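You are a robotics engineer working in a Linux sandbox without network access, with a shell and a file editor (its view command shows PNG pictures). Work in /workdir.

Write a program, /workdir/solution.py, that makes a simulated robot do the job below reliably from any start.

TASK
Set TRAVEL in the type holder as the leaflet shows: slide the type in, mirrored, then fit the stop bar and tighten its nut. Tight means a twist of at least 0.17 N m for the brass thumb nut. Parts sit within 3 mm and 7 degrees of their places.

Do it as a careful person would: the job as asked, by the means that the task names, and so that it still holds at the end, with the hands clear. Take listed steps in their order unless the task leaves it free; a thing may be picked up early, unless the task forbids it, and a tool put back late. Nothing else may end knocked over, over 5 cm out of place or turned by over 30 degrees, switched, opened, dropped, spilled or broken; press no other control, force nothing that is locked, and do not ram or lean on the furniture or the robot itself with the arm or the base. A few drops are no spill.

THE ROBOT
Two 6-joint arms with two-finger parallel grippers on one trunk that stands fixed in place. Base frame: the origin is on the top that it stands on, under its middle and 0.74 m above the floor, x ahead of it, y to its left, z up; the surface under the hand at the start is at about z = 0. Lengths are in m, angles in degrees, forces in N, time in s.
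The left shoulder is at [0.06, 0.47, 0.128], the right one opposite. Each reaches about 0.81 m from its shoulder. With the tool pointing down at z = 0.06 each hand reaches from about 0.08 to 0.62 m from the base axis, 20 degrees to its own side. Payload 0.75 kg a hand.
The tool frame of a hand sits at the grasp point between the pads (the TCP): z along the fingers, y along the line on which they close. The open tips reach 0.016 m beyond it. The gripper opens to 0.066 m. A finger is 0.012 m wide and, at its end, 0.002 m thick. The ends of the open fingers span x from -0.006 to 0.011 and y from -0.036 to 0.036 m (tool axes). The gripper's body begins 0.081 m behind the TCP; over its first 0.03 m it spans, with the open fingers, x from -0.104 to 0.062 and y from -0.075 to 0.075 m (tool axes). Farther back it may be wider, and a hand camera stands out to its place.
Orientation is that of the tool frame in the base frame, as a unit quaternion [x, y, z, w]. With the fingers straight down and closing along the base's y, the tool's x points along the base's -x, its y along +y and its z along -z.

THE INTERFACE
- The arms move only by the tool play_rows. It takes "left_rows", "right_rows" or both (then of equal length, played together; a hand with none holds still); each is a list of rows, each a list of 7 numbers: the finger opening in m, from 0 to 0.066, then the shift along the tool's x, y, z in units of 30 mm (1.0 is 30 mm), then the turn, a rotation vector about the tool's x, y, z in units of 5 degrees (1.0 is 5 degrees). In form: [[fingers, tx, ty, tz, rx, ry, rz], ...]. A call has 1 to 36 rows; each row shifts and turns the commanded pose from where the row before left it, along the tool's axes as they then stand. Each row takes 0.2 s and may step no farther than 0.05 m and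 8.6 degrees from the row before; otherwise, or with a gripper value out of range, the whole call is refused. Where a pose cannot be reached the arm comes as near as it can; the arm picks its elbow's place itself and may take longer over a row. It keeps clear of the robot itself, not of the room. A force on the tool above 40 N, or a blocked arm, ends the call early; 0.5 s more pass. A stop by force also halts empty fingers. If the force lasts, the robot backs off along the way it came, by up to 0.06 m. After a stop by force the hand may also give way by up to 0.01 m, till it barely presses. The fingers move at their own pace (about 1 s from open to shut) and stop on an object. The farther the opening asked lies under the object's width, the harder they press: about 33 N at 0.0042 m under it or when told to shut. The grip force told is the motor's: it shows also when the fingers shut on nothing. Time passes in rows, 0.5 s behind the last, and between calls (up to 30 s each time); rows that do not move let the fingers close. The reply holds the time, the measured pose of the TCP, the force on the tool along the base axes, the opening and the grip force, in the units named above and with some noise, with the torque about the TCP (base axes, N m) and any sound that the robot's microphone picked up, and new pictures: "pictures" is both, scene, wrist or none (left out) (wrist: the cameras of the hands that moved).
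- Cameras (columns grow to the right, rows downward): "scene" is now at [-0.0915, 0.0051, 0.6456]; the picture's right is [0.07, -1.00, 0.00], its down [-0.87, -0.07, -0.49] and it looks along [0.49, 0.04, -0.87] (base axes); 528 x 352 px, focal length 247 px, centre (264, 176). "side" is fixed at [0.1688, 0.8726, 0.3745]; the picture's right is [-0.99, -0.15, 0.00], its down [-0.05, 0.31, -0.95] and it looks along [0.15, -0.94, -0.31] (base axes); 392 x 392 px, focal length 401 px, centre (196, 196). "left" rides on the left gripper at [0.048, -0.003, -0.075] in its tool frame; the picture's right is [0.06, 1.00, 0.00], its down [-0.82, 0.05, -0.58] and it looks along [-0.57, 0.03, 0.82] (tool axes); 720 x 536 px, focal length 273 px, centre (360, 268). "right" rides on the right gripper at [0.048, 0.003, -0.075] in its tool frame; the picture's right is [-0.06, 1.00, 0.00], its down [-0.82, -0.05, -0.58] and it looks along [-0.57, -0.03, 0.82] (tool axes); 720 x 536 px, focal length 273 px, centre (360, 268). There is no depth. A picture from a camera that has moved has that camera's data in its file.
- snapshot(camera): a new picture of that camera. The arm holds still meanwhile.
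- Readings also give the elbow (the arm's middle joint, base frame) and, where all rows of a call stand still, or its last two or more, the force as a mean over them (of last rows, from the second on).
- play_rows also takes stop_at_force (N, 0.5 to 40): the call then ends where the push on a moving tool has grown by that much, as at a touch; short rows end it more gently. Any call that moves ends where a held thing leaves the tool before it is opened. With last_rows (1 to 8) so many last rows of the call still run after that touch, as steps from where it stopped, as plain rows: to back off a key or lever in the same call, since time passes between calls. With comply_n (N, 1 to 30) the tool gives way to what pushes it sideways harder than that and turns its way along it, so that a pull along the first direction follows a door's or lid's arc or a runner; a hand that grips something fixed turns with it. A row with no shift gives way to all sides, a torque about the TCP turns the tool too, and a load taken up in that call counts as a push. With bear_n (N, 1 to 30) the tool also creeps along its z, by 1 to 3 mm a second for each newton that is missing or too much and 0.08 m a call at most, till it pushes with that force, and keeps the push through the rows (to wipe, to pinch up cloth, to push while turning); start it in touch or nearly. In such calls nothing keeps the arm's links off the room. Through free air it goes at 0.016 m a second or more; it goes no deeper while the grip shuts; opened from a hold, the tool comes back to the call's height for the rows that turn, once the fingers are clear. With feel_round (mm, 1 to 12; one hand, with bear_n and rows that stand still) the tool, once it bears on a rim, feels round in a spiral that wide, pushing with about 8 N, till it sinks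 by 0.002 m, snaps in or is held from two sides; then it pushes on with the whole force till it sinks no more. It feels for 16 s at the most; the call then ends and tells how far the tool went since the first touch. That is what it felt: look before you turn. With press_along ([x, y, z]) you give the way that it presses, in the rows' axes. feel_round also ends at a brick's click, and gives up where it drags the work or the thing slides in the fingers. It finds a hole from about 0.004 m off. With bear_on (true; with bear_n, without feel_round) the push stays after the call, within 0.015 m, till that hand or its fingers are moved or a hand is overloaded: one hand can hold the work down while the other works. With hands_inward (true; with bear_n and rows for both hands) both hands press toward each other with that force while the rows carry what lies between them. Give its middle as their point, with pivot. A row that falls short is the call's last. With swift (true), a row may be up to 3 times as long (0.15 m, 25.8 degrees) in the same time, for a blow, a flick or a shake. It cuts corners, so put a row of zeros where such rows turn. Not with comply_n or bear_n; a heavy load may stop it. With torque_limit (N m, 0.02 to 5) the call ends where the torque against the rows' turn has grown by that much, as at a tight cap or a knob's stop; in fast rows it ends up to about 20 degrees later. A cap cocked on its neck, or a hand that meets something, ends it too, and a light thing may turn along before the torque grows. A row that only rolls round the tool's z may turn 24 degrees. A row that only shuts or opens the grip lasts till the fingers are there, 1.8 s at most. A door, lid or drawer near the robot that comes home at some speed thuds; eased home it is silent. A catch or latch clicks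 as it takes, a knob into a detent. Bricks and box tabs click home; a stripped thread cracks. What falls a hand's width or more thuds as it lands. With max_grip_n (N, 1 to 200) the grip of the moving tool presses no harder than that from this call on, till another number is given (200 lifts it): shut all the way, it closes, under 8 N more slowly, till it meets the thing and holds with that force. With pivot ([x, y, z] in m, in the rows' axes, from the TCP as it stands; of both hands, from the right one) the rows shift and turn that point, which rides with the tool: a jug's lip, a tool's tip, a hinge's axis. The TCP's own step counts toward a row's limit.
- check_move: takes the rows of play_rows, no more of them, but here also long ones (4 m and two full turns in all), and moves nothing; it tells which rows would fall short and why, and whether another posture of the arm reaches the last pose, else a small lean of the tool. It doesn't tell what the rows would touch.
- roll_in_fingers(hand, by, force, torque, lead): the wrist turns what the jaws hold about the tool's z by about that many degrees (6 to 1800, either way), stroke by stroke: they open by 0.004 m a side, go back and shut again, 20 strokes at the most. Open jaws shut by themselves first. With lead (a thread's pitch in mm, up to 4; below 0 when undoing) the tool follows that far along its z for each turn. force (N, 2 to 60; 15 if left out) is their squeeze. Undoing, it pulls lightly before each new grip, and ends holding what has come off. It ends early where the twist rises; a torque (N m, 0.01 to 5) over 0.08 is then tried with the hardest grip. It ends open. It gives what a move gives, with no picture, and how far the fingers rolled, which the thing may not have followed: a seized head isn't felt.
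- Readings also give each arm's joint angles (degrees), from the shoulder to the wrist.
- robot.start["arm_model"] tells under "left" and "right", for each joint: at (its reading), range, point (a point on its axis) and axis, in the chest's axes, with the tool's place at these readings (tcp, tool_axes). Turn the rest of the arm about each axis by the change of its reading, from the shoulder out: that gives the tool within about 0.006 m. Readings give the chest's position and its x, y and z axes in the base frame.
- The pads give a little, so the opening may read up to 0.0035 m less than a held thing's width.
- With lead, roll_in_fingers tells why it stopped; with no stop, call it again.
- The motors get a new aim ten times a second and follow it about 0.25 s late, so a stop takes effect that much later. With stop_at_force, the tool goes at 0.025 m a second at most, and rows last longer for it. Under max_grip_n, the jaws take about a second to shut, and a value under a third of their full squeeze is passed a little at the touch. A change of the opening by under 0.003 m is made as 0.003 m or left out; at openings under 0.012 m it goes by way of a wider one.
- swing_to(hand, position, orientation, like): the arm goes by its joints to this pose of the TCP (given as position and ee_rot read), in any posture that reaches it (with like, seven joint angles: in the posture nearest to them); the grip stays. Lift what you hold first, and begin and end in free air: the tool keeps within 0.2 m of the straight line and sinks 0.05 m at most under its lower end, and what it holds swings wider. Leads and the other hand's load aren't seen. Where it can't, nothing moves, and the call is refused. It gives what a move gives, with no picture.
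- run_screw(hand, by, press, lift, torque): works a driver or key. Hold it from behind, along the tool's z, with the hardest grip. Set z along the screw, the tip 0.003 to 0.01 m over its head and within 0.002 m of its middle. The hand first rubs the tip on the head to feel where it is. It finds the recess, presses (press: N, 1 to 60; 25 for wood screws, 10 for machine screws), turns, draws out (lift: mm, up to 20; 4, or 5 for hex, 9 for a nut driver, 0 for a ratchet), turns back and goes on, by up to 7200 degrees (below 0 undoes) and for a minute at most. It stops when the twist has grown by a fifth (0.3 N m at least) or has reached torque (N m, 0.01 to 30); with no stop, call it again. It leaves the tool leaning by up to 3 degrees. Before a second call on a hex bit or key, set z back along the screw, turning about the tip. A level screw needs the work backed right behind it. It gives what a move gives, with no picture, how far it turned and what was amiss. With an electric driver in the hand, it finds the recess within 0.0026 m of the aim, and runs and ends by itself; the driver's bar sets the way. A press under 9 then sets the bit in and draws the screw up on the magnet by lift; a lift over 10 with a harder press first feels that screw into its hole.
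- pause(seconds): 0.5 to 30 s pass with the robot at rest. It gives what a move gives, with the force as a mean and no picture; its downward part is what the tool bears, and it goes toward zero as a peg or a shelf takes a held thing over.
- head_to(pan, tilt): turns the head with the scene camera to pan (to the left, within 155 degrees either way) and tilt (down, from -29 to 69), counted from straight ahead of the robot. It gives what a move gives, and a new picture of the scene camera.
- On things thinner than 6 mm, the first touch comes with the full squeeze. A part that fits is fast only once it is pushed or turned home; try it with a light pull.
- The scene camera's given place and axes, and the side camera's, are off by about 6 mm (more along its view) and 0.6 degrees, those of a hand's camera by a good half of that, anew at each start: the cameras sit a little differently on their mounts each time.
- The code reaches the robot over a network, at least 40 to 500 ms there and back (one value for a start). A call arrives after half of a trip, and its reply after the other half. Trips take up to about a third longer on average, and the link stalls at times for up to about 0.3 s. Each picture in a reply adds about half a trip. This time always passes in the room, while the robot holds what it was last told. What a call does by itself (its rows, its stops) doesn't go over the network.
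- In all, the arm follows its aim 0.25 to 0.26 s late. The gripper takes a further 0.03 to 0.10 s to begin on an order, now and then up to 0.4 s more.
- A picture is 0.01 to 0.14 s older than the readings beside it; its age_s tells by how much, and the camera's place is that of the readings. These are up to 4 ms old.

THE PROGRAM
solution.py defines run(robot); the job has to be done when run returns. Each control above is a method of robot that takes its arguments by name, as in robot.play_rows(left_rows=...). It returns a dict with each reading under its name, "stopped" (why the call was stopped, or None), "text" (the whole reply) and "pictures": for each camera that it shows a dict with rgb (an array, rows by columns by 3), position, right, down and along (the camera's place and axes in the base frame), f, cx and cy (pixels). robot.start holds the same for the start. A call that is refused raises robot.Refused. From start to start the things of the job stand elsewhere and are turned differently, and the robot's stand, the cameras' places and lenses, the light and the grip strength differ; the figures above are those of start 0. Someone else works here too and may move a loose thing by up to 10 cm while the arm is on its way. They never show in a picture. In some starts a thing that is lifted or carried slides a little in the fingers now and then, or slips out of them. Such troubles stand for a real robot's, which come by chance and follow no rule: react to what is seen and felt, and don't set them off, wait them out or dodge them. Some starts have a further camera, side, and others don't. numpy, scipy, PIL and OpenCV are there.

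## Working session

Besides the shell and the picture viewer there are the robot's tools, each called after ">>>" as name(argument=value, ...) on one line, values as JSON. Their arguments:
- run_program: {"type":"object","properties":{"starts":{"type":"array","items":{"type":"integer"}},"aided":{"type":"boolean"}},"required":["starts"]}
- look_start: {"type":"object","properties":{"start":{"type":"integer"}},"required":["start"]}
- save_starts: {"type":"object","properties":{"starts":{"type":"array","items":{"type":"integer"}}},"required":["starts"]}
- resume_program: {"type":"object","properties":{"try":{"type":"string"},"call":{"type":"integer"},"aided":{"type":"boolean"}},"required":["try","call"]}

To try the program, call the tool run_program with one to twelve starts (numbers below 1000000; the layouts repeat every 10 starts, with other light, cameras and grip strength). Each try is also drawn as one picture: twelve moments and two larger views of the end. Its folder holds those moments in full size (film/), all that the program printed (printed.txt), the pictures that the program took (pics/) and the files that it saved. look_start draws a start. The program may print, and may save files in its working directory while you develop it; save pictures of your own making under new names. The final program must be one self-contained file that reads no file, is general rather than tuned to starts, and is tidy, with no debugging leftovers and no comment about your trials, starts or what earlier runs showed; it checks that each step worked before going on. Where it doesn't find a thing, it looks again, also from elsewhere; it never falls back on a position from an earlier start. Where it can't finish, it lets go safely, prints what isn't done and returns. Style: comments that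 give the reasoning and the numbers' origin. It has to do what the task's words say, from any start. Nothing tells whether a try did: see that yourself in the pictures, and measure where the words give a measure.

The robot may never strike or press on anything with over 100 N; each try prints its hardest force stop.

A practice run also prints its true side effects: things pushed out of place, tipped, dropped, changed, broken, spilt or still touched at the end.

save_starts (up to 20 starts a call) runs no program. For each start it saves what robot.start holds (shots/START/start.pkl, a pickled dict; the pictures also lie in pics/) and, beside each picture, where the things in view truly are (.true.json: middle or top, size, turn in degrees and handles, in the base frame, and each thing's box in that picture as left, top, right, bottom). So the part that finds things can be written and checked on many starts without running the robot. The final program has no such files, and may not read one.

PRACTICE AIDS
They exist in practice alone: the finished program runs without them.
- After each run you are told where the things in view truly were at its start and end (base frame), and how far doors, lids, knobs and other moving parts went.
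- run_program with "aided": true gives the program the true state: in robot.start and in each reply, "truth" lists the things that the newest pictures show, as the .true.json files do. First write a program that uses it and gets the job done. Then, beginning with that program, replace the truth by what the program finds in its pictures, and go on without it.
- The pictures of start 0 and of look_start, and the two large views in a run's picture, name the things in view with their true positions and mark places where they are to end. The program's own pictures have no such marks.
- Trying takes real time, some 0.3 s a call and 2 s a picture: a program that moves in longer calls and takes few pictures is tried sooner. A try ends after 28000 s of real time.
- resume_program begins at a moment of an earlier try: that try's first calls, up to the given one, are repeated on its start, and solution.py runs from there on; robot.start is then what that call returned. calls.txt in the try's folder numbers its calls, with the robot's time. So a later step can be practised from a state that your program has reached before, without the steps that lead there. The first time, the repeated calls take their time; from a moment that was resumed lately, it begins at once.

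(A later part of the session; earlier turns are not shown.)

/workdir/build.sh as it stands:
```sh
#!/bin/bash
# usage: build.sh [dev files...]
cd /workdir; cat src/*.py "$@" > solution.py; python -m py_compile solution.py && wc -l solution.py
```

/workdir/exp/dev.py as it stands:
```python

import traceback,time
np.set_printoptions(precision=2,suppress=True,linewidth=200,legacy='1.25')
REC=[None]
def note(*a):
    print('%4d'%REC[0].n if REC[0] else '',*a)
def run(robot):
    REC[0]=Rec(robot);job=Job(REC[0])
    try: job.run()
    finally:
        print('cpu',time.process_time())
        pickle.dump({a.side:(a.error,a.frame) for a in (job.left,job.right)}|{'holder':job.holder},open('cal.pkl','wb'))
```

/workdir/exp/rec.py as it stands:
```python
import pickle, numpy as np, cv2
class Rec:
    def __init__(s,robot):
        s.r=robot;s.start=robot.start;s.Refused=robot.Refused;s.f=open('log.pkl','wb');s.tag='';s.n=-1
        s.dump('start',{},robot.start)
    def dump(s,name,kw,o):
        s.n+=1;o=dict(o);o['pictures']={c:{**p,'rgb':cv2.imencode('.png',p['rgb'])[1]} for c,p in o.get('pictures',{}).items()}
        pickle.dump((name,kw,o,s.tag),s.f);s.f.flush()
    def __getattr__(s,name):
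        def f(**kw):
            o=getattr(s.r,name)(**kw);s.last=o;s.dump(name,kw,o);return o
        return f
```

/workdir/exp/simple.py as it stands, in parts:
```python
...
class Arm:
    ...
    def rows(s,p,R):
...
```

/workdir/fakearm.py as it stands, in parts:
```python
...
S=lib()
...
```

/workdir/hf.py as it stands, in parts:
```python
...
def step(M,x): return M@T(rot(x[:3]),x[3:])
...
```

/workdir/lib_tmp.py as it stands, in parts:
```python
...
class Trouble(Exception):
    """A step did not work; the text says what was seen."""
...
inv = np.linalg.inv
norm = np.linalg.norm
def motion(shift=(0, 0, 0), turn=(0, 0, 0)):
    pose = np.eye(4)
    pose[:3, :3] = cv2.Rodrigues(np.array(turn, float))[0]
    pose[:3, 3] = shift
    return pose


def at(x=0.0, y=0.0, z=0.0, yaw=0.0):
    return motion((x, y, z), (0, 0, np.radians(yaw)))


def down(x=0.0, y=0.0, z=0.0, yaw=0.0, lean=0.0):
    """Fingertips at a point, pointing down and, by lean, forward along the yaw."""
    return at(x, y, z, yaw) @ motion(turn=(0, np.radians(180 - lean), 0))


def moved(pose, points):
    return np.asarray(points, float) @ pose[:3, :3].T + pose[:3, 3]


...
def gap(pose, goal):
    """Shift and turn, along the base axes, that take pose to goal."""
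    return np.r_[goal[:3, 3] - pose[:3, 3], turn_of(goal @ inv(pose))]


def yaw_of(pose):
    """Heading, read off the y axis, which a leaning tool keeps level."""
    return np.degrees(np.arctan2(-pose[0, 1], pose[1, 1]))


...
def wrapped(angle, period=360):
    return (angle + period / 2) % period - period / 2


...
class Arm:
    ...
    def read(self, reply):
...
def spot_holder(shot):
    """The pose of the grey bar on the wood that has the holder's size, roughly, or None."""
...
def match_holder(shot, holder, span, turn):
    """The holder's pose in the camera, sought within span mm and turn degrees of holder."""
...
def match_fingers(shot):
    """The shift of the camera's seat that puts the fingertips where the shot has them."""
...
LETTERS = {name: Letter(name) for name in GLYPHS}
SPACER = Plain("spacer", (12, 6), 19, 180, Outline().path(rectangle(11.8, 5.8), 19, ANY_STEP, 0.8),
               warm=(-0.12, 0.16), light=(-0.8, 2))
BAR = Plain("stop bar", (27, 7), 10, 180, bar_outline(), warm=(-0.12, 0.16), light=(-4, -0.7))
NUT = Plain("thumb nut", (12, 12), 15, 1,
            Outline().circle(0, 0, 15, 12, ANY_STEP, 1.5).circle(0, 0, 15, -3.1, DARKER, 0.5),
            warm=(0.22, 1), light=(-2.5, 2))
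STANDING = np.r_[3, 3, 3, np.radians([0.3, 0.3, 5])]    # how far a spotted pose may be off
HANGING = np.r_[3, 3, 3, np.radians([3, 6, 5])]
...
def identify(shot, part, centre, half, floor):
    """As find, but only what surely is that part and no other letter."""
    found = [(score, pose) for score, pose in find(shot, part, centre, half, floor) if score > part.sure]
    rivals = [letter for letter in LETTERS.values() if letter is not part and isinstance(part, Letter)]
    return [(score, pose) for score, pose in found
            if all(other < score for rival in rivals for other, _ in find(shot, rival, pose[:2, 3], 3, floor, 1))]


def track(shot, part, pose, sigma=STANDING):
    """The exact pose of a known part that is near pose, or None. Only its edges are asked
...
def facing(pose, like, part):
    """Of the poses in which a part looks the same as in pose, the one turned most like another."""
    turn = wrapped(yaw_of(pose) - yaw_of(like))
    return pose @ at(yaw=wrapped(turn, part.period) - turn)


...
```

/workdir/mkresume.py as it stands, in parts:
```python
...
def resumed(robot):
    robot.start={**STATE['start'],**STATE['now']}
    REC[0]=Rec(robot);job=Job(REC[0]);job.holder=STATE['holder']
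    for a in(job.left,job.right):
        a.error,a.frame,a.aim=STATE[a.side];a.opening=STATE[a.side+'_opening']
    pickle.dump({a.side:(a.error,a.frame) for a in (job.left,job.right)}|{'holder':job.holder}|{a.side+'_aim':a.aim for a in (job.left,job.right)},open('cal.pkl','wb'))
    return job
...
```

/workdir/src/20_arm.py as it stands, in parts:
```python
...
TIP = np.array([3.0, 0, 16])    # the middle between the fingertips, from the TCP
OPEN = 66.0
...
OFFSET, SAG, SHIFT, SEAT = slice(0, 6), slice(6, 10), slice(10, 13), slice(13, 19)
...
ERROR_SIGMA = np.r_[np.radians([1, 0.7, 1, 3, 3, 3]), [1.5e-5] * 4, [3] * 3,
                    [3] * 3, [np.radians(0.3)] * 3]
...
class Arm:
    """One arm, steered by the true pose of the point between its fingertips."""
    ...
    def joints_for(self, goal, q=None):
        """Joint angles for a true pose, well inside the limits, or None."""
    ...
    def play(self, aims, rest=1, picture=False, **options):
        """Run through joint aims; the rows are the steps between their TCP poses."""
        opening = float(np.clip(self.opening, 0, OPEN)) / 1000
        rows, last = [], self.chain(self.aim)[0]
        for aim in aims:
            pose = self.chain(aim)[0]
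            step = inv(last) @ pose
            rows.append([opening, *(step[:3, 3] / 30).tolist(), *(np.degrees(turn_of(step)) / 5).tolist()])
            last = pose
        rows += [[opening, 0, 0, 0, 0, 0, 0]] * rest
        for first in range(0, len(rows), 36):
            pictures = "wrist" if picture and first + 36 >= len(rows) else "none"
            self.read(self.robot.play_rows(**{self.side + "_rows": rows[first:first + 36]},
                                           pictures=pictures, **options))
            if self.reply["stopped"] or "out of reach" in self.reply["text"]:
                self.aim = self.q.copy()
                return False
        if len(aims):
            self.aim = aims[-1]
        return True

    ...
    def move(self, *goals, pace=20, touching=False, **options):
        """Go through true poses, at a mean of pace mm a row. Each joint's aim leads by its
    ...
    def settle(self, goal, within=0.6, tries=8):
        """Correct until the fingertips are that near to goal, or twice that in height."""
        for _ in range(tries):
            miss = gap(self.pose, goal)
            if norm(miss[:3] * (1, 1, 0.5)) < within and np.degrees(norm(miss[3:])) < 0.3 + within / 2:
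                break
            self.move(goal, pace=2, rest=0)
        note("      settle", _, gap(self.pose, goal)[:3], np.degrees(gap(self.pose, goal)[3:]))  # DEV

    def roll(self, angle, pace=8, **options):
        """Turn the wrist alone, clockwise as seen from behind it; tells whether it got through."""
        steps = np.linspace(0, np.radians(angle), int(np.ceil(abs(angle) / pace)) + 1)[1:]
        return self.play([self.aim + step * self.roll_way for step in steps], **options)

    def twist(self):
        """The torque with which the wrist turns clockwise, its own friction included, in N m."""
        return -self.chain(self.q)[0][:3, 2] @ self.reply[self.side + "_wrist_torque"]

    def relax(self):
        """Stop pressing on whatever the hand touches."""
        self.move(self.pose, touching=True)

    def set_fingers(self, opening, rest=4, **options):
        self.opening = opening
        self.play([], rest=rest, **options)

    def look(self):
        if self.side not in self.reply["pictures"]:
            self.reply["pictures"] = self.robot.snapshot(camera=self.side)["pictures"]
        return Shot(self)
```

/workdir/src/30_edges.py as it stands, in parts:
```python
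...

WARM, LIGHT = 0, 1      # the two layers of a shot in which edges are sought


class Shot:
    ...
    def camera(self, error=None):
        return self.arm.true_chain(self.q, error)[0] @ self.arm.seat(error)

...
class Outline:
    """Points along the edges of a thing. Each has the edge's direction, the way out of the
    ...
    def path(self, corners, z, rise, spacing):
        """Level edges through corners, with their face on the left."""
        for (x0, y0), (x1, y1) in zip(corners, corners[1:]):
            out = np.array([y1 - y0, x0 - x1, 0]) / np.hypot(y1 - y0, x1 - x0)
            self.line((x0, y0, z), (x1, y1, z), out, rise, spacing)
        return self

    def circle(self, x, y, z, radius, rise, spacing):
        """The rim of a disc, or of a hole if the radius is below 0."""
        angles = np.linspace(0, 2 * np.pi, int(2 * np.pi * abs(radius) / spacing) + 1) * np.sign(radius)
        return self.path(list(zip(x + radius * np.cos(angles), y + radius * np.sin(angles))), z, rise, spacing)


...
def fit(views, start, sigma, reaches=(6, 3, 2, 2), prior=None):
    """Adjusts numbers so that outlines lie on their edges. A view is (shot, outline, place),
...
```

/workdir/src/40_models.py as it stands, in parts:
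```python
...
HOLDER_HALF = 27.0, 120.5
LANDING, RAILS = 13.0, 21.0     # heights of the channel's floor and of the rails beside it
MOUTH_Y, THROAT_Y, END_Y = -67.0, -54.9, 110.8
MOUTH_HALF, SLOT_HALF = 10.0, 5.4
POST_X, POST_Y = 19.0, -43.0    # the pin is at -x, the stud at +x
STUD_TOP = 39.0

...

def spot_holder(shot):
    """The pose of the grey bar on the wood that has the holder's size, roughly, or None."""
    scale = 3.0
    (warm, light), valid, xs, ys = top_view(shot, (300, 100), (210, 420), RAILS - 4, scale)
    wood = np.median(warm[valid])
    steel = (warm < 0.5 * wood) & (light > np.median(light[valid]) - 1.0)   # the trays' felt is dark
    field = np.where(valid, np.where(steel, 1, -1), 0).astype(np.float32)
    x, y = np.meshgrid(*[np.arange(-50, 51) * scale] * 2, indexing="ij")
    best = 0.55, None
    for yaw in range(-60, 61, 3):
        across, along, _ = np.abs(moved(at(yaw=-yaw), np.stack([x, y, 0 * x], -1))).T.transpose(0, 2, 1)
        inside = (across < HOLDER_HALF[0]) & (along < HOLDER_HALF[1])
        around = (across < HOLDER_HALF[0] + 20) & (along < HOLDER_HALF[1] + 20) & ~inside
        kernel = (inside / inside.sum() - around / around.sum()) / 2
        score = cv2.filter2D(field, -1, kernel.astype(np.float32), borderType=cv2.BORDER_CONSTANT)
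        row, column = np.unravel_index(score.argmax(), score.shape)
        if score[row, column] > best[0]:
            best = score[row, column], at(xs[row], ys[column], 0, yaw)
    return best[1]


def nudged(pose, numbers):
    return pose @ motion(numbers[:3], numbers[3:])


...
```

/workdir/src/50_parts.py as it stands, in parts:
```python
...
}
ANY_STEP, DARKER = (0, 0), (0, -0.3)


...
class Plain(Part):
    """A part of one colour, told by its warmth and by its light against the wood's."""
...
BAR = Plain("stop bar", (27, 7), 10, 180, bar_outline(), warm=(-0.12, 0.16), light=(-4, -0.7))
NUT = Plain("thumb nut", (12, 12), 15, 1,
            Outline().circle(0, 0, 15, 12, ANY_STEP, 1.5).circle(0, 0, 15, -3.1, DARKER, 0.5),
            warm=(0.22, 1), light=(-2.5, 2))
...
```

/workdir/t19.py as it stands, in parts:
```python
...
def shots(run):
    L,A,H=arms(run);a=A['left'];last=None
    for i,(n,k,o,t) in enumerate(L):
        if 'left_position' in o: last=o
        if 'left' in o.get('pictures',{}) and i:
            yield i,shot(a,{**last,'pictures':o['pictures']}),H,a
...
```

View /workdir/v/a.png

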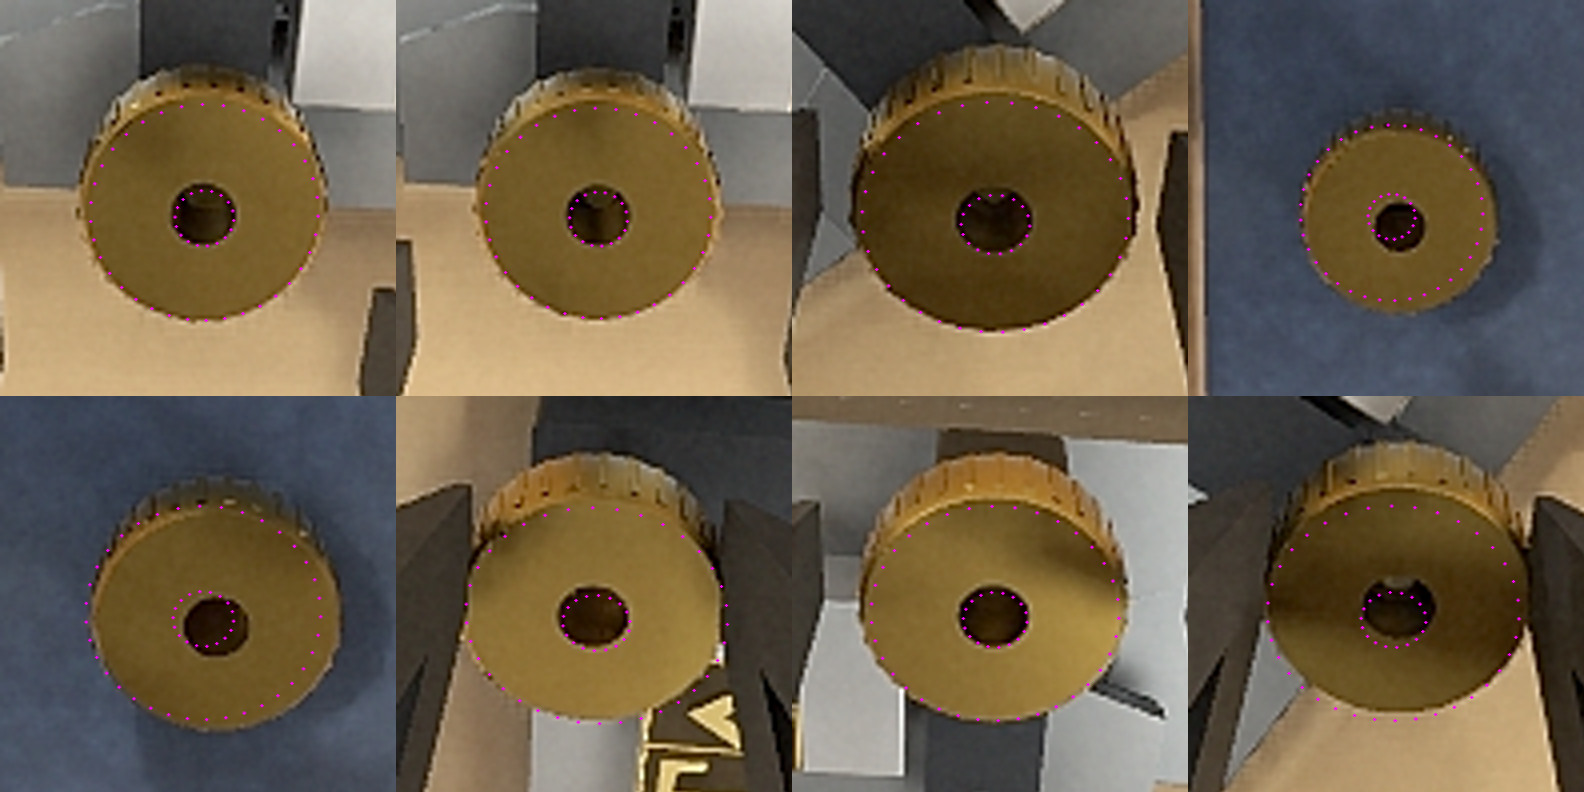

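```bash
cd /workdir && python - <<'EOF'
import re
p='src/40_models.py';s=open(p).read()
old=s[s.index('STUD_TOP = 39.0'):s.index('def spot_holder')]
new='''PIN_TOP, STUD_TOP = 28.0, 39.0


def holder_outline(free_to):
    """The rim, the posts' tops, and the channel's edges up to the y where type may hide them."""
    x, y = HOLDER_HALF
    outline, to_wood, bevelled = Outline(), (1, 0), x - 0.4
    outline.path([(-bevelled, MOUTH_Y - 6), (-bevelled, -y), (bevelled, -y), (bevelled, MOUTH_Y - 6)],
                 LANDING - 0.2, to_wood, 2.5)
    outline.path([(x, MOUTH_Y), (x, y), (-x, y), (-x, MOUTH_Y)], RAILS, to_wood, 3)
    for side, top in ((1, STUD_TOP), (-1, PIN_TOP)):
        outline.path([(side * MOUTH_HALF, MOUTH_Y), (side * SLOT_HALF, THROAT_Y)], RAILS, ANY_STEP, 1.5)
        outline.path([(side * SLOT_HALF, THROAT_Y), (side * SLOT_HALF, free_to)], RAILS, ANY_STEP, 3)
        outline.circle(side * POST_X, POST_Y, top, 2.0, DARKER, 0.8)
    return outline.path([(SLOT_HALF, END_Y), (-SLOT_HALF, END_Y)], RAILS, ANY_STEP, 3)


HOLDER, FILLED_HOLDER = holder_outline(END_Y), holder_outline(POST_Y)


'''
open('exp/old_holder.txt','w').write(old)
s=s.replace(old,new);open(p,'w').write(s)
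p='src/50_parts.py';s=open(p).read()
s=s.replace('ANY_STEP, DARKER = (0, 0), (0, -0.3)\n','')
s=s.replace('''NUT = Plain("thumb nut", (12, 12), 15, 1,
            Outline().circle(0, 0, 15, 12, ANY_STEP, 1.5).circle(0, 0, 15, -3.1, DARKER, 0.5),''','''NUT = Plain("thumb nut", (12, 12), 16, 1,
            Outline().circle(0, 0, 16, 12, ANY_STEP, 1.5).circle(0, 0, 16, -3.1, DARKER, 0.5),''')
open(p,'w').write(s)
p='src/30_edges.py';s=open(p).read()
s=s.replace('''WARM, LIGHT = 0, 1      # the two layers of a shot in which edges are sought
''','''WARM, LIGHT = 0, 1      # the two layers of a shot in which edges are sought
ANY_STEP, DARKER = (0, 0), (0, -0.3)    # how the layers change across an edge, going outward
''');open(p,'w').write(s)
EOF
cat > t20.py <<'EOF'
from t19 import *
ns=dict(vars(S));exec(open('exp/old_holder.txt').read(),ns);OLD=ns['FILLED_HOLDER']
for run in ('010_start3','014_start3','013_start3'):
  for i,sh,H,a in shots(run):
    P=np.linalg.inv(H)@a.pose
    if abs(P[0,3])>60 or abs(P[1,3])>130: continue
    M=np.linalg.inv(sh.camera())@H;out=''
    for o in (OLD,S.FILLED_HOLDER):
        n,q=S.fit([(sh,o,lambda n:S.nudged(M,n))],np.zeros(6),np.r_[2,2,.01,1e-4,1e-4,.01],(8,4,2))
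        out+=' | %5.2f %5.2f %5.2f  %.2f %3d'%(n[0],n[1],np.degrees(n[5]),*q[0])
    print(run[:3],i,np.round(P[:3,3]),round(S.yaw_of(P)),round(a.width),out)
EOF
python t20.py
```

```text
010 2 [-11. -19. 230.] -3 66  |  0.29  0.87 -0.05  1.00 252 |  0.29  0.85 -0.05  0.99 258
010 3 [ 28.   1. 150.] 0 66  |  0.26  1.15 -0.04  0.90 227 |  0.26  1.16 -0.04  0.93 243
010 4 [ 9. 39. 91.] 0 66  |  0.33  1.02  0.04  0.91 230 |  0.33  0.96  0.04  0.82 215
010 5 [ 36. -49.  80.] 0 66  |  0.30  0.89  0.02  0.87 220 |  0.31  0.78  0.03  0.93 244
010 6 [  0.  60. 109.] -90 66  |  0.20  0.91 -0.08  0.86 218 |  0.20  0.90 -0.08  0.85 221
010 7 [  1. -28.  76.] -90 66  |  0.28  1.01 -0.08  0.81 147 |  0.30  1.12 -0.09  0.81 154
010 8 [ 20. 110. 100.] -40 66  |  0.04  1.03 -0.09  1.00 100 |  0.04  1.03 -0.09  1.00 100
010 9 [  1.   1. 119.] 60 66  |  0.24  0.46 -0.05  0.99 172 |  0.25  0.37 -0.06  0.96 185
010 10 [  1. -69.  75.] 90 66  |  0.20  0.97 -0.07  0.93 236 |  0.20  0.93 -0.07  0.88 229
010 11 [  1. -79.  60.] 0 66  |  0.23  0.97  0.06  0.97 189 |  0.23  0.91  0.06  0.90 183
010 35 [   2. -100.   62.] 0 13  |  0.41  1.00 -0.08  0.95 183 |  0.41  0.88 -0.08  0.92 187
010 52 [ 1. 90. 26.] 0 16  |  0.82  1.14  0.02  0.99  69 |  0.82  1.14  0.02  0.99  69
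010 59 [  1. 130.  35.] 0 66  |  0.48  1.05 -0.09  0.95  56 |  0.48  1.05 -0.09  0.95  56
010 65 [  0. -99.  61.] -1 14  |  0.54  1.10 -0.06  0.95 176 |  0.54  1.02 -0.06  0.91 176
010 80 [ 1. 76. 27.] 0 18  |  0.51  1.49  0.07  0.90  81 |  0.51  1.49  0.07  0.90  81
010 87 [  1. 115.  34.] 0 66  |  0.78  1.51  0.01  0.91  63 |  0.78  1.51  0.01  0.91  63
010 94 [  0. -99.  61.] 0 15  |  0.54  0.89  0.03  0.96 179 |  0.53  0.83  0.03  0.92 176
010 111 [ 1. 60. 26.] 0 18  |  0.52  1.57  0.01  0.89 101 |  0.52  1.58  0.01  0.78 100
010 118 [ 0. 98. 35.] 0 66  |  0.52  1.48 -0.00  0.91  75 |  0.52  1.48 -0.00  0.91  75
010 119 [-0. 99. 35.] 0 66  |  0.48  1.36  0.05  0.93  75 |  0.48  1.36  0.05  0.93  75
010 126 [  2. -99.  61.] -1 18  |  0.84  1.33 -0.01  0.94 180 |  0.84  1.26 -0.01  0.89 178
010 140 [ 1. 43. 26.] 0 21  |  0.34  1.73  0.06  0.79 103 |  0.33  1.82  0.05  0.80 105
010 147 [ 1. 80. 34.] 0 65  |  0.38  1.53 -0.01  0.95  90 |  0.38  1.53 -0.01  0.95  90
010 156 [ -0. -99.  61.] 0 19  |  0.13  1.17  0.00  0.94 174 |  0.13  1.15  0.00  0.89 166
010 169 [ 0. 23. 27.] 0 23  |  0.44  1.57  0.02  0.79 115 |  0.44  1.65  0.02  0.78 114
010 176 [ 1. 60. 34.] 0 66  |  0.63  1.58  0.02  0.89  93 |  0.63  1.58  0.02  0.89  93
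010 182 [  0. -98.  61.] 0 17  |  0.78  1.41 -0.07  0.95 177 |  0.78  1.34 -0.07  0.91 171
010 196 [ 1.  4. 26.] 0 20  |  0.40  1.33  0.01  0.84 136 |  0.40  1.32  0.00  0.82 135
010 203 [ 1. 42. 35.] 0 66  |  0.55  2.07  0.02  0.87 106 |  0.52  1.82 -0.01  0.82 113
010 210 [  2. -98.  62.] -1 16  |  0.18  1.48  0.10  0.95 183 |  0.18  1.40  0.11  0.91 184
010 226 [  1. -12.  26.] 0 20  |  0.38  1.65 -0.01  0.75 117 |  0.38  1.67 -0.02  0.77 122
010 233 [ 1. 25. 35.] 0 66  |  0.55  1.75  0.04  0.84 119 |  0.54  1.65  0.04  0.86 124
010 240 [  2. -96.  61.] 0 13  |  0.11  1.79  0.04  0.95 180 |  0.11  1.69  0.05  0.92 181
010 251 [  1. -29.  26.] 0 16  |  0.71  1.19 -0.01  0.89 117 |  0.71  1.11 -0.01  0.82 112
010 258 [ 2. 10. 34.] 0 66  |  0.60  1.89 -0.04  0.80 117 |  0.59  1.73 -0.05  0.81 122
010 259 [ 2. 11. 34.] 0 66  |  0.61  1.93  0.11  0.80 117 |  0.61  1.69  0.11  0.81 122
010 266 [  2. -97.  62.] 0 11  |  0.29  1.46  0.02  0.96 184 |  0.29  1.36  0.02  0.92 187
010 280 [  0. -41.  26.] 0 15  |  0.65  1.21  0.05  0.93 113 |  0.65  1.16  0.05  0.81 114
010 287 [ 0. -2. 34.] 0 66  |  0.69  2.48 -0.03  0.77 119 |  0.69  1.70 -0.03  0.74 121
010 288 [-0. -1. 34.] 0 66  |  0.58  2.10  0.01  0.77 117 |  0.57  1.47  0.01  0.78 126
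010 290 [  3. -57.  55.] 90 65  | -0.04  1.52 -0.01  0.96 243 | -0.04  1.47 -0.00  0.91 237
010 291 [  1. -37.  54.] 0 65  |  0.13  1.38  0.01  0.84 174 |  0.12  1.30  0.01  0.81 173
010 292 [  3. -27.  56.] -90 65  |  0.15  1.56  0.00  0.85 153 |  0.15  1.63 -0.00  0.82 152
010 293 [ 20. -50.  51.] 45 65  |  0.44  1.55 -0.04  0.98 157 |  0.43  1.45 -0.02  0.93 157
010 299 [  2. -39.  60.] 90 54  | -0.16  0.58  0.04  0.78 175 | -0.16  1.27  0.05  0.85 199
010 300 [ -0. -41.  50.] 90 54  |  0.00  0.61 -0.00  0.79 177 |  0.00  0.50  0.00  0.75 173
010 308 [  0. -43.  43.] 90 54  | -0.05  0.37  0.01  0.78 177 | -0.06  0.96  0.01  0.77 181
014 1 [ 20. -50.  51.] 45 65  |  0.45  1.52 -0.03  0.97 156 |  0.44  1.41 -0.02  0.93 156
014 8 [ -2. -39.  61.] 90 54  |  0.03  0.59  0.02  0.80 179 |  0.03  1.42  0.02  0.82 191
014 9 [ -1. -39.  48.] 90 54  |  0.16 -0.76  0.02  0.72 160 |  0.16  1.20  0.03  0.81 188
014 36 [  1. -42.  25.] 90 54  |  0.36  1.65 -0.03  0.82 175 |  0.36  1.41 -0.03  0.88 195
014 38 [  1. -44.  25.] 90 66  |  0.14 -0.05  0.02  0.83 186 |  0.13  1.34  0.01  0.84 194
014 46 [ 20. -50.  63.] 90 23  |  0.06  1.18 -0.05  0.80 160 |  0.07  1.11 -0.05  0.73 153
014 48 [ 20. -46.  50.] 90 23  |  0.06  0.92  0.02  0.69 121 |  0.10  1.25  0.02  0.74 137
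014 63 [ 19. -47.  48.] 90 23  |  0.10 -0.40  0.03  0.72 126 |  0.11  1.13  0.04  0.76 140
014 68 [ 24. -41.  43.] -179 34  |  0.13  0.92 -0.07  0.74 112 |  0.13  0.84 -0.07  0.70 117
014 76 [ 22. -40.  41.] -179 34  | -0.48  1.29 -0.19  0.76 105 | -0.49  1.16 -0.19  0.68 106
014 90 [ 21. -42.  39.] 180 34  | -0.65  0.85 -0.33  0.78 108 | -0.65  0.78 -0.33  0.69 106
014 100 [ 21. -39.  41.] -179 34  | -1.68  1.39 -0.66  0.77 108 | -1.69  1.29 -0.66  0.69 109
014 109 [ 21. -40.  41.] -179 34  | -1.50  1.74 -0.70  0.75 106 | -1.51  1.59 -0.70  0.66 104
014 119 [ 22. -43.  39.] -180 34  | -1.40  1.65 -0.69  0.75 101 | -1.41  1.55 -0.69  0.69 105
014 134 [ 21. -43.  38.] -180 33  | -1.47  1.38 -0.59  0.78 105 | -1.47  1.25 -0.58  0.70 106
014 160 [ 22. -43.  44.] -180 34  | -0.99  1.26 -0.51  0.75 107 | -1.00  1.18 -0.50  0.70 110
014 176 [ 16. -38.  42.] -59 24  | -0.63  0.25 -0.48  0.64  66 | -0.61  1.15 -0.47  0.72  86
014 179 [ 16. -38.  42.] -61 23  | -0.57 -0.54 -0.55  0.66  67 | -0.56  1.24 -0.56  0.71  84
014 183 [ 16. -38.  42.] -66 23  | -0.64  0.16 -0.52  0.72  71 | -0.62  1.10 -0.51  0.78  90
014 187 [ 16. -37.  42.] -70 24  | -0.64 -0.26 -0.51  0.76  73 | -0.62  1.24 -0.49  0.76  87
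014 191 [ 16. -36.  41.] -74 24  | -0.71  1.34 -0.54  0.74  71 | -0.71  1.15 -0.52  0.75  86
014 195 [ 17. -35.  42.] -79 23  | -0.66  0.95 -0.51  0.75  76 | -0.65  0.98 -0.50  0.76  91
014 199 [ 17. -34.  42.] -84 22  | -0.81  1.24 -0.50  0.74  76 | -0.81  1.03 -0.49  0.74  90
014 203 [ 18. -33.  42.] -88 22  | -0.72  1.03 -0.53  0.73  80 | -0.72  0.89 -0.51  0.70  83
014 207 [ 18. -32.  42.] -92 22  | -0.57  0.90 -0.52  0.70  79 | -0.56  0.98 -0.51  0.69  81
014 211 [ 20. -28.  42.] -97 0  |  0.27 -3.60 -0.60  0.98  60 |  0.27 -3.60 -0.60  0.98  60
014 213 [ 21. -29.  42.] -97 34  |  0.71 -4.53 -0.69  0.72 101 |  0.72 -4.51 -0.69  0.72 104
013 1 [ 20. -50.  51.] 45 65  |  0.45  1.52 -0.03  0.97 156 |  0.44  1.41 -0.02  0.93 156
013 8 [  0. -37.  60.] 90 54  | -0.01  0.73  0.08  0.79 176 | -0.01  1.41  0.09  0.84 194
013 10 [ -0. -45.  48.] 90 54  |  0.19  0.47 -0.01  0.79 179 |  0.19  0.72 -0.01  0.71 167
013 29 [  0. -43.  25.] 90 54  |  0.08 -0.05  0.02  0.81 176 |  0.07  1.33  0.03  0.82 185
013 31 [  1. -43.  25.] 90 66  | -0.04  0.20  0.04  0.74 164 | -0.04  1.45  0.03  0.83 193
013 43 [ 16. -42.  60.] 0 23  |  0.20  1.26  0.07  0.85 208 |  0.20  1.18  0.07  0.82 206
013 44 [ 15. -42.  52.] 0 23  |  0.31  1.29 -0.01  0.85 194 |  0.30  1.20 -0.01  0.79 188
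013 53 [ 17. -42.  47.] 0 23  |  0.31  1.16  0.06  0.86 189 |  0.30  1.06  0.06  0.82 188
013 55 [ 15. -41.  36.] 172 66  | -0.07  1.06 -0.12  0.79 136 | -0.08  0.85 -0.13  0.74 133
013 57 [ 22. -43.  33.] -167 66  |  0.07  0.35 -0.04  0.62  89 |  0.06  0.13 -0.06  0.62  94
013 59 [ 20. -42.  32.] 145 66  | -0.02  0.94 -0.19  0.89 141 | -0.02  0.92 -0.19  0.79 140
```

```bash
cd /workdir && cp src/60_job.py exp/60_job_old.py && cat > src/60_job.py <<'EOF'
# --------------------------------------------------------------------- job

# The leaflet's order, from the closed end of the channel, and where each part is to sit.
LINE = [LETTERS[name] for name in ("ornament", *"LEVART", "ornament")] + [SPACER]
PARTS = LINE + [BAR, NUT]
HOMES = [at(0, END_Y - 2 * sum(part.half[1] for part in LINE[:k]) - LINE[k].half[1], LANDING)
         for k in range(len(LINE))] + [at(0, POST_Y, RAILS), at(POST_X, POST_Y, RAILS + BAR.top)]

TRAY = 4.0          # height of the trays' felt
CLEAR = 62.0        # fingertips this high carry any part over the stud
STAGE_Y = -100.0    # where parts are set down on the landing
OVER_RAILS = RAILS + 5      # fingertips this high clear the rails and reach 6 mm down a type's body
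TIGHT = 0.17        # N m, from the task
TRIES = 6

# Views of the holder for calibration, in its frame: x, y, z, yaw, lean.
VIEWS = {
    "left": [(30, 0, 150, 0, 0), (10, 40, 90, 0, 15), (35, -50, 80, 0, -10), (0, 60, 110, -90, 0),
             (0, -30, 75, -90, 0), (20, 110, 100, -40, 0), (0, 0, 120, 60, 10), (0, -70, 75, 90, 0),
             (0, -80, 60, 0, 0)],
    "right": [(0, -170, 150, 90, 20), (0, -120, 80, 90, 25), (-30, -160, 110, 135, 10),
              (30, -160, 110, 45, 10), (20, -190, 120, 0, 0), (0, -200, 80, 90, 0)],
}
OVERVIEWS = {"left": [down(320, 160, 230), down(400, 220, 230), down(280, 280, 230, -90), down(260, 60, 230)],
             "right": [down(310, -60, 230, 60, 10), down(300, -100, 230, 90, 25), down(240, 0, 230, 30)]}
PARK = {"left": down(290, 400, 150), "right": down(240, -260, 200)}
# Middles of the patches of the table that are searched for parts, each in one picture.
PATCHES = [(x, y) for y in (450, 350, -100, 0, 100, 250, -200) for x in (230, 370)]
AROUND = [(0, 0), (0, 80), (0, -80), (90, 45), (90, -45), (-90, 45), (-90, -45)]
# Sideways shifts with which a hole is tried on its post; its chamfer catches from 1 mm off.
FEELERS = [(0, 0), (0, 0), (0, 1), (0, -1), (1, 0), (-1, 0)]


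class Job:
    def __init__(self, robot):
        self.left, self.right = Arm(robot, "left"), Arm(robot, "right")
        self.busy = self.left               # the arm that is not parked
        self.source = None                  # where its fingers took the part that they carry
        self.holder = None
        self.poses = [None] * len(PARTS)    # where each part was last seen
        self.done = 0                       # how many of the parts are set

    part = property(lambda self: PARTS[self.done])
    home = property(lambda self: HOMES[self.done])

    def local(self, pose):
        """A pose's point in the holder's frame."""
        return moved(inv(self.holder), pose[:3, 3])

    # ---- moving

    def rise(self, arm):
        if arm.pose[2, 3] < CLEAR - 4:
            arm.move(at(z=CLEAR - arm.pose[2, 3]) @ arm.pose, pace=8, rest=0)

    def park(self, arm):
        if norm(gap(arm.pose, PARK[arm.side])[:3]) > 20:
            self.rise(arm)
            arm.move(PARK[arm.side])

    def view(self, arm, goal, opening=None):
        """Up, across and down to goal, once the other arm is out of the way; takes a picture there."""
        self.park(self.right if arm is self.left else self.left)
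        self.busy = arm
        if norm(gap(arm.pose, goal)[:2]) > 5 or opening is not None:
            self.rise(arm)
            arm.opening = opening or arm.opening
            if goal[2, 3] < CLEAR - 4:
                arm.move(at(z=CLEAR - goal[2, 3]) @ goal, rest=0)
        arm.move(goal, picture=True)
        return arm.look()

    def let_go(self):
        """Frees the hand after a trouble. What it still carries goes back to where it stood."""
        arm, source, self.source = self.busy, self.source, None
        if source is not None and arm.width > 8:
            self.view(arm, at(z=5) @ source)
            arm.move(source, pace=2, touching=True)
        arm.relax()
        if arm.opening == 0:
            arm.set_fingers(arm.width + 8)
        self.rise(arm)

    # ---- seeing

    def overview(self, arm):
        """A picture from high up that shows the holder, and its rough pose."""
        for pose in OVERVIEWS[arm.side]:
            shot = self.view(arm, pose, OPEN)
            holder = spot_holder(shot)
            if holder is not None:
                return shot, holder
        raise Trouble("the holder is not in sight")

    def calibrate(self, arm):
        """Learns the arm's hidden errors from pictures of the holder, which also ties both arms together."""
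        arm.error, arm.frame = np.zeros(len(ERROR_SIGMA)), np.eye(4)
        shot, holder = self.overview(arm)
        arm.error[SEAT][:3] = match_fingers(shot)
        sights = []
        for view in [None] + VIEWS[arm.side]:
            if view is not None:
                if arm.joints_for(holder @ down(*view)) is None:
                    continue
                shot = self.view(arm, holder @ down(*view))
            rough = len(sights) < 4
            pose, share, count = match_holder(shot, holder, 15 if rough else 6, 5 if rough else 2)
            if share > 0.5 and count > 40:
                sights.append((shot, pose))
                holder, _ = calibrate(arm, sights, holder, closely=False)
        if len(sights) < 0.6 * len(VIEWS[arm.side]):
            raise Trouble("too few pictures show the holder clearly")
        holder, shares = calibrate(arm, sights, holder, closely=True)
        note("cal", arm.side, holder[:2, 3], round(yaw_of(holder), 2), np.array(shares[:len(sights)]), np.array(shares[len(sights):]))  # DEV
        if min(shares[:len(sights)]) < 0.45:
            raise Trouble("the pictures of the holder do not agree")
        if arm is self.left:
            self.holder = holder
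        arm.frame = self.holder @ inv(holder)

    def track_holder(self, arm):
        """Follows small shifts of the holder in the hand's present picture."""
        shot = arm.look()
        to_camera = inv(shot.camera()) @ self.holder
        numbers, [(share, count)] = fit([(shot, FILLED_HOLDER, lambda n: nudged(to_camera, n))], np.zeros(6),
                                        np.r_[2, 2, 0.01, 1e-4, 1e-4, 0.01], (8, 4, 2))
        note("      holder", numbers[:2], round(np.degrees(numbers[5]), 2), round(share, 2), count)  # DEV
        if share < 0.45:
            raise Trouble("the holder is not where it was")
        self.holder = self.holder @ at(*numbers[:2], 0, np.degrees(numbers[5]))

    def find_holder(self):
        """Finds the holder anew, however far it has gone."""
        shot, holder = self.overview(self.left)
        holder = shot.camera() @ match_holder(shot, holder, 15, 5)[0]
        self.holder = at(*holder[:2, 3], 0, yaw_of(holder))
        self.track_holder(self.left)
        self.view(self.left, self.holder @ down(15, -40, 100))
        self.track_holder(self.left)

    def survey(self, x, y):
        """A picture of a patch of the table from the nearer hand, or None if it is out of reach."""
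        arm, yaw = (self.left, -90) if y > 60 else (self.right, 90)
        for lean in (0, 15, 30):
            pose = down(x, y, 20, yaw, lean) @ motion((-10, 0, -110))
            if 100 < x < 520 and arm.joints_for(pose) is not None:
                return self.view(arm, pose, OPEN)
        return None

    def search(self, patches, wanted):
        """Looks at one patch after another until the wanted parts are found."""
        for patch in patches:
            missing = [k for k in wanted if self.poses[k] is None]
            shot = self.survey(*patch) if missing else None
            for k in missing if shot else []:
                near_holder = np.all(np.abs(self.local(at(*patch))[:2]) < np.add(HOLDER_HALF, 80))
                floors = (TRAY, HOMES[k][2, 3]) if near_holder else (TRAY,)
                others = [self.holder @ home for home in HOMES[:min(self.done, len(LINE))]]
                others += [pose for pose in self.poses[self.done:] if pose is not None]
                for score, pose in (hit for floor in floors for hit in identify(shot, PARTS[k], patch, (95, 75), floor)):
                    if all(norm(gap(pose, other)[:2]) > 10 for other in others):
                        note("found", PARTS[k].name, pose[:3, 3], round(yaw_of(pose)), round(score, 2))  # DEV
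                        self.poses[k] = pose
                        break

    def locate(self):
        """The pose of the part in work. If it is lost, the search begins below the hand."""
        if self.poses[self.done] is None:
            self.search([self.lost_at + step for step in AROUND] + PATCHES, [self.done])
        if self.poses[self.done] is None:
            raise Trouble("the %s is nowhere to be seen" % self.part.name)
        return self.poses[self.done]

    def see(self, arm, pose, sigma=STANDING):
        seen = track(arm.look(), self.part, pose, sigma)
        if seen is None:
            raise Trouble("the %s is not where it should be" % self.part.name)
        return facing(seen, pose, self.part)

    # ---- handling

    def grasps(self, pose, place):
        """Ways to take the part, best first: arm, fingertips in the part's frame, width there,
        and the part's next place in the holder's frame."""
        part = self.part
        height = {BAR: 5, NUT: 8}.get(part, 12)
        quarter = 90 if part is BAR else 0
        if part is NUT:
            yaws = np.array([0, -45, -90, 45]) - yaw_of(pose)
        else:
            yaws = sorted((quarter, quarter + 180), key=lambda yaw: abs(wrapped(yaw_of(pose) + yaw + 30)))
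        for yaw in yaws:
            grip = down(0, 0, height, yaw)
            if part is NUT:
                grip = grip @ motion((TIP[0], 0, 0))    # on the wrist's axis
            yield self.left, grip, 2 * part.half[0 if part is BAR else 1], (
                place if part.period == 360 else place @ at(yaw=quarter - yaw))
        yaw = 90 - yaw_of(pose)
        if part is not NUT:
            yaw -= wrapped(yaw - 90 + quarter, 180)
        yield self.right, down(0, 0, height + 1, yaw, 20), 2 * part.half[1 if part is BAR else 0], (
            at(0, STAGE_Y, LANDING, 90 - yaw))

    def pick(self, pose, place):
        """Takes the part up. Gives the arm, the part's pose in the hand and its next place."""
        part = self.part
        for _ in range(3):
            for arm, grip, width, goal in self.grasps(pose, place):
                lookout = at(z=CLEAR - (pose @ grip)[2, 3]) @ pose @ grip
                if arm.joints_for(lookout) is not None and arm.joints_for(pose @ grip) is not None:
                    break
            else:
                raise Trouble("neither hand reaches the " + part.name)
            found = identify(self.view(arm, lookout, min(OPEN, width + 18)), part, pose[:2, 3], 50, pose[2, 3])
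            if not found:
                raise Trouble("the %s is not where it was" % part.name)
            pose, before = facing(found[0][1], pose, part), pose
            note("   look", arm.side, part.name, gap(before, pose)[:3], round(yaw_of(pose) - yaw_of(before), 1), round(found[0][0], 2))  # DEV
            if norm(gap(before, pose)[:2]) < 8 and abs(wrapped(yaw_of(pose) - yaw_of(before))) < 8:
                break
        arm.opening = min(OPEN, width + 12)
        arm.move(at(z=part.top + 4 - grip[2, 3]) @ pose @ grip, pace=8, picture=True)
        pose = self.see(arm, pose)
        arm.move(pose @ grip, pace=4)
        arm.settle(pose @ grip, 0.9)
        arm.set_fingers(0, rest=5, max_grip_n=200)
        note("   width", round(arm.width - width, 1), arm.reply[arm.side + "_grip_force"])  # DEV
        if not -3.5 < arm.width - width < 1:
            raise Trouble("the fingers did not close squarely on the " + part.name)
        x, y, z = self.local(pose)
        if part in LINE and abs(x) < MOUTH_HALF and MOUTH_Y - 16 < y < 0 and z < RAILS - 4:
            # Its foot may be under the rails.
            held = inv(arm.pose) @ pose
            arm.move(self.holder @ at(y=STAGE_Y - y) @ inv(self.holder) @ arm.pose, pace=4, touching=True)
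            pose = arm.pose @ held
        self.source = arm.pose
        return arm, inv(arm.pose) @ pose, goal

    def hover(self, arm, held, place):
        """Brings the held part over its place and sees both again. Gives its pose in the hand."""
        goal = self.holder @ place @ inv(held)
        self.view(arm, at(z=CLEAR - goal[2, 3]) @ goal)
        self.track_holder(arm)
        return inv(arm.pose) @ self.see(arm, arm.pose @ held, HANGING)

    def put(self, arm, held, place, release):
        """Stands the held part on the landing and opens the fingers to release."""
        held = self.hover(arm, held, place)
        goal = self.holder @ place @ inv(held)
        arm.move(at(z=4) @ goal, pace=8)
        arm.settle(at(z=3) @ goal, 0.8)
        arm.move(at(z=-1) @ goal, pace=2, touching=True)
        note("   down", gap(arm.pose, goal)[:3])  # DEV
        arm.relax()
        self.source = None
        arm.set_fingers(release)

    def fetch(self, place):
        """Gets the part into the left hand; the right one passes it over by way of the landing."""
        arm, held, goal = self.pick(self.locate(), place)
        if arm is self.right:
            self.put(arm, held, goal, arm.width + 16)
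            arm, held, goal = self.pick(self.holder @ goal, place)
            if arm is self.right:
                raise Trouble("the left hand does not reach the landing")
        return held, goal

    # ---- the type

    def type_at(self, y):
        """How far along the channel the type has really got, if it is near y."""
        self.track_holder(self.left)
        return self.local(self.see(self.left, self.holder @ at(0, y, LANDING)))[1]

    def slide(self, end):
        """Takes the type from the stage into the channel, loose between the fingers so that the
        rails can guide it. Each step puts the course right; the first ones are short, since
        joints turn back there."""
        arm = self.left
        yaw = 180 * round(yaw_of(inv(self.holder) @ arm.pose) / 180)
        for y in [STAGE_Y + 3, STAGE_Y + 9, *np.arange(STAGE_Y + 25, end - 5, 20), end]:
            goal = self.holder @ down(0, y, OVER_RAILS, yaw)
            arm.move(goal, pace=5, picture=y == end)
            if norm(gap(arm.pose, goal)[:3]) > 2.5: note("      slide", y, gap(arm.pose, goal)[:3])  # DEV
            if norm(gap(arm.pose, goal)[:3]) > 6:
                raise Trouble("the %s jams in the channel" % self.part.name)
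        return self.type_at(end - 1)

    def push(self, start):
        """Pushes the type home with the back of one finger, since none fits between two pieces.
        The hand leans by 15 degrees, so that the other finger passes over those already set."""
        arm, home = self.left, self.home[1, 3]

        def pusher(y, z=0):
            tip = 0, y - self.part.half[1], OVER_RAILS + z
            return self.holder @ motion(tip, (np.radians(15), 0, 0)) @ down(y=OPEN / 2)

        arm.move(at(z=max(0, OVER_RAILS + 16 - arm.pose[2, 3])) @ arm.pose, pace=8)
        arm.opening = OPEN
        arm.move(pusher(start - 5, 16), pace=8)
        arm.move(pusher(start - 5), pace=5)
        for y in np.linspace(start - 5, home - 3, 4 + int((home - start) / 30))[1:]:
            arm.move(pusher(y), pace=3)
        for over in (0.5, 1.5, 3, 4):
            arm.move(pusher(home + over), pace=2, touching=True, picture=True)
            short = home - self.type_at(home)
            note("   push", over, round(short, 2), gap(arm.pose, pusher(home))[:3], arm.reply["left_contact_force"])  # DEV
            if short < 0.6:
                break
        arm.move(pusher(home - 4), pace=4)
        if abs(short) > 1.5:
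            raise Trouble("the %s stops %.1f mm short" % (self.part.name, short))

    def set_type(self):
        x, y, z = self.local(self.locate())
        if abs(x) < 4 and THROAT_Y < y < END_Y and z < RAILS - 4:     # in the channel from an earlier try
            self.view(self.left, self.holder @ down(0, y, CLEAR), OPEN)
            y = self.type_at(y)
        else:
            held, place = self.fetch(at(0, STAGE_Y, LANDING))
            self.put(self.left, held, place, 2 * self.part.half[1] + 2.5)
            y = self.slide(max(THROAT_Y + 13, self.home[1, 3] - 14))
        self.push(y)

    # ---- the stop bar and its nut

    def line_up(self, held, place, shift):
        """Holds the part 2 mm over the stud, in line with place. Gives the fingertips' pose for
        the place, and the part's in the hand."""
        arm, over = self.left, at(z=STUD_TOP + 2 - place[2, 3])
        held = self.hover(arm, held, place)
        arm.move(at(z=2) @ over @ self.holder @ place @ inv(held), pace=4, picture=True)
        held = inv(arm.pose) @ self.see(arm, arm.pose @ held, HANGING)
        goal = self.holder @ at(*shift) @ place @ inv(held)
        arm.settle(over @ goal, 0.5)
        return goal, held

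    def set_bar(self):
        arm = self.left
        if norm(self.local(self.locate()) - self.home[:3, 3]) > 4:
            held, place = self.fetch(self.home)
            for shift in FEELERS:
                goal, held = self.line_up(held, place, shift)
                # Past the stud's top, past the pin's, and home. The arm may lag by 2.5 mm in free air.
                for height in (STUD_TOP - 5, PIN_TOP - 4, RAILS - 0.5):
                    arm.move(at(z=height - RAILS) @ goal, pace=1.5, touching=True)
                    left_over = arm.pose[2, 3] - goal[2, 3] + RAILS - height
                    note("   bar", height, round(left_over, 1), gap(arm.pose, goal)[:2], arm.reply["left_contact_force"])  # DEV
                    if left_over > 3.2:
                        break
                else:
                    break
            else:
                raise Trouble("the stop bar does not go over the posts")
            arm.relax()
            self.source = None
            arm.set_fingers(OPEN)
        self.view(arm, self.holder @ down(0, POST_Y, CLEAR))
        self.track_holder(arm)
        if norm(self.local(self.see(arm, self.holder @ self.home)) - self.home[:3, 3]) > 2.5:
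            raise Trouble("the stop bar is not seated")

    def start_nut(self):
        """Stands the nut on the stud and turns it until the thread holds it against a light pull."""
        arm = self.left
        held, place = self.fetch(at(POST_X, POST_Y, STUD_TOP - 1, 90))
        for shift in FEELERS:
            goal, held = self.line_up(held, place, shift)
            arm.move(at(z=-2) @ goal, pace=1.5, touching=True)
            note("   nut down", gap(arm.pose, goal)[:3], arm.reply["left_contact_force"])  # DEV
            arm.roll(270)
            low = arm.pose
            note("   nut rolled", low[2, 3] - goal[2, 3], arm.reply["left_contact_force"], arm.reply["stopped"])  # DEV
            arm.move(at(z=5) @ low, pace=2, touching=True)
            note("   nut pull", arm.pose[2, 3] - low[2, 3], arm.pose[2, 3] - goal[2, 3], arm.reply["left_contact_force"])  # DEV
            if arm.pose[2, 3] - low[2, 3] < 2.5:
                self.source = None
                arm.relax()
                arm.set_fingers(38)
                return
            arm.roll(-270)      # undoes whatever may have caught
        raise Trouble("the thumb nut does not take the thread")

    def over_nut(self, height, yaw, offset):
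        """Brings the open fingers round the nut, whose underside is near that height, with the
        nut offset mm from the pads' middle toward the wrist's axis. Gives the height as seen."""
        arm, grip = self.left, down(0, 0, 7.5, yaw) @ motion((offset, 0, 0))
        nut = at(POST_X, POST_Y, height)
        arm.move(self.holder @ nut @ grip, pace=6, picture=True)
        seen = self.local(self.see(arm, self.holder @ nut))
        self.holder = self.holder @ at(*(seen - nut[:3, 3])[:2])    # the holder creeps under the strokes
        arm.settle(self.holder @ nut @ grip, 0.7)
        return seen[2]

    def tighten(self):
        """Twists the nut with a hard grip until it is well past tight, or the pads slip. Gives the
        most that three readings in a row showed beyond the wrist's own friction, in N m."""
        arm, idle, twists = self.left, [], [0, 0]
        self.over_nut(self.home[2, 3], 30, 1)
        for _ in range(5):
            arm.roll(3, rest=0)
            idle.append(arm.twist())
        arm.set_fingers(0, rest=6, max_grip_n=200)
        best = 0
        while len(twists) < 20 and best < 1.6 * TIGHT and arm.roll(3, rest=0):
            twists.append(arm.twist() - np.mean(idle[1:]))
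            best = max(best, np.mean(twists[-3:]))
        note("   tighten", np.array(idle), np.array(twists), round(best, 3), arm.width, arm.reply["stopped"])  # DEV
        arm.set_fingers(38)
        return best

    def set_nut(self):
        arm = self.left
        if norm((self.local(self.locate()) - self.home[:3, 3])[:2]) > 5:
            self.start_nut()
            height = STUD_TOP - 2
        else:
            height = np.clip(self.locate()[2, 3], self.home[2, 3], STUD_TOP - 2)
            self.view(arm, self.holder @ down(POST_X, POST_Y, CLEAR), 38)
        # The nut has some 7 mm to go at 1 mm a turn, in strokes of three quarters of a turn.
        for _ in range(16):
            seen = self.over_nut(height, 90, TIP[0])
            arm.set_fingers(0, rest=6, max_grip_n=12)
            free = arm.roll(270, torque_limit=0.08)
            note("   stroke", round(height, 1), round(seen, 1), free, round(yaw_of(arm.pose)), round(arm.twist(), 2), arm.width, self.local(arm.pose), arm.reply["stopped"])  # DEV
            arm.set_fingers(38)
            height = max(self.home[2, 3], height - 0.7)
            if seen < self.home[2, 3] + 3 and (not free or height == self.home[2, 3]):
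                if self.tighten() > 1.15 * TIGHT:
                    return
        raise Trouble("the thumb nut does not come tight")

    # ---- the whole

    def recover(self):
        """Frees the hand and forgets what may have moved."""
        self.let_go()
        self.lost_at = self.busy.pose[:2, 3]
        self.poses[self.done] = None
        self.find_holder()

    def attempt(self, step, recover):
        for count in range(TRIES):
            try:
                if count:
                    recover()
                return step()
            except Trouble as trouble:
                if count == TRIES - 1:
                    raise
                print("Trying again, as %s." % trouble)
                note("   TROUBLE", trouble, self.busy.side, self.busy.pose[:3, 3], self.busy.width, self.busy.reply["text"][:300])  # DEV

    def run(self):
        for arm in (self.left, self.right):
            self.attempt(lambda: self.calibrate(arm), self.let_go)
        self.attempt(lambda: self.search(PATCHES, range(len(PARTS))), self.let_go)
        self.lost_at = self.holder[:2, 3]
        self.set_parts()

    def set_parts(self):
        while self.done < len(PARTS):
            note("==", self.part.name)  # DEV
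            self.attempt({BAR: self.set_bar, NUT: self.set_nut}.get(self.part, self.set_type), self.recover)
            self.done += 1
        self.park(self.left)


EOF
python - <<'EOF'
p='/workdir/src/20_arm.py';s=open(p).read()
s=s.replace('''            self.read(self.robot.play_rows(**{self.side + "_rows": rows[first:first + 36]},
                                           pictures=pictures, **options))
''','''            try:
                self.read(self.robot.play_rows(**{self.side + "_rows": rows[first:first + 36]},
                                               pictures=pictures, **options))
            except self.robot.Refused as refusal:
                self.aim = aims[min(first, len(aims)) - 1] if first else self.aim
                raise Trouble("a move of the %s arm was refused: %s" % (self.side, refusal))
''')
s=s.replace('''        note("      settle", _, gap(self.pose, goal)[:3], np.degrees(gap(self.pose, goal)[3:]))  # DEV
''','''        if _ == tries - 1: note("      settle", _, gap(self.pose, goal)[:3], np.degrees(gap(self.pose, goal)[3:]))  # DEV
''')
open(p,'w').write(s)
EOF
cat > exp/r4.py <<'EOF'
def run(robot):
    job=resumed(robot)
    job.done=9;job.poses[9]=at(340.66,-25,4,88);job.poses[10]=at(280.4,-50.4,4,0)
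    job.track_holder(job.left)
    job.set_parts()
EOF
grep -n "" runs/010_start3/calls.txt | sed -n 292,296p | cut -c1-100; python mkresume.py 010_start3 293 && ./build.sh exp/rec.py exp/dev.py exp/state.py exp/r4.py
```

```text
292:292 548.1 s play_rows
293:293 555.4 s play_rows
294:294 558.7 s play_rows
295:295 561.1 s play_rows
296:296 562.8 s play_rows
1289 solution.py
```

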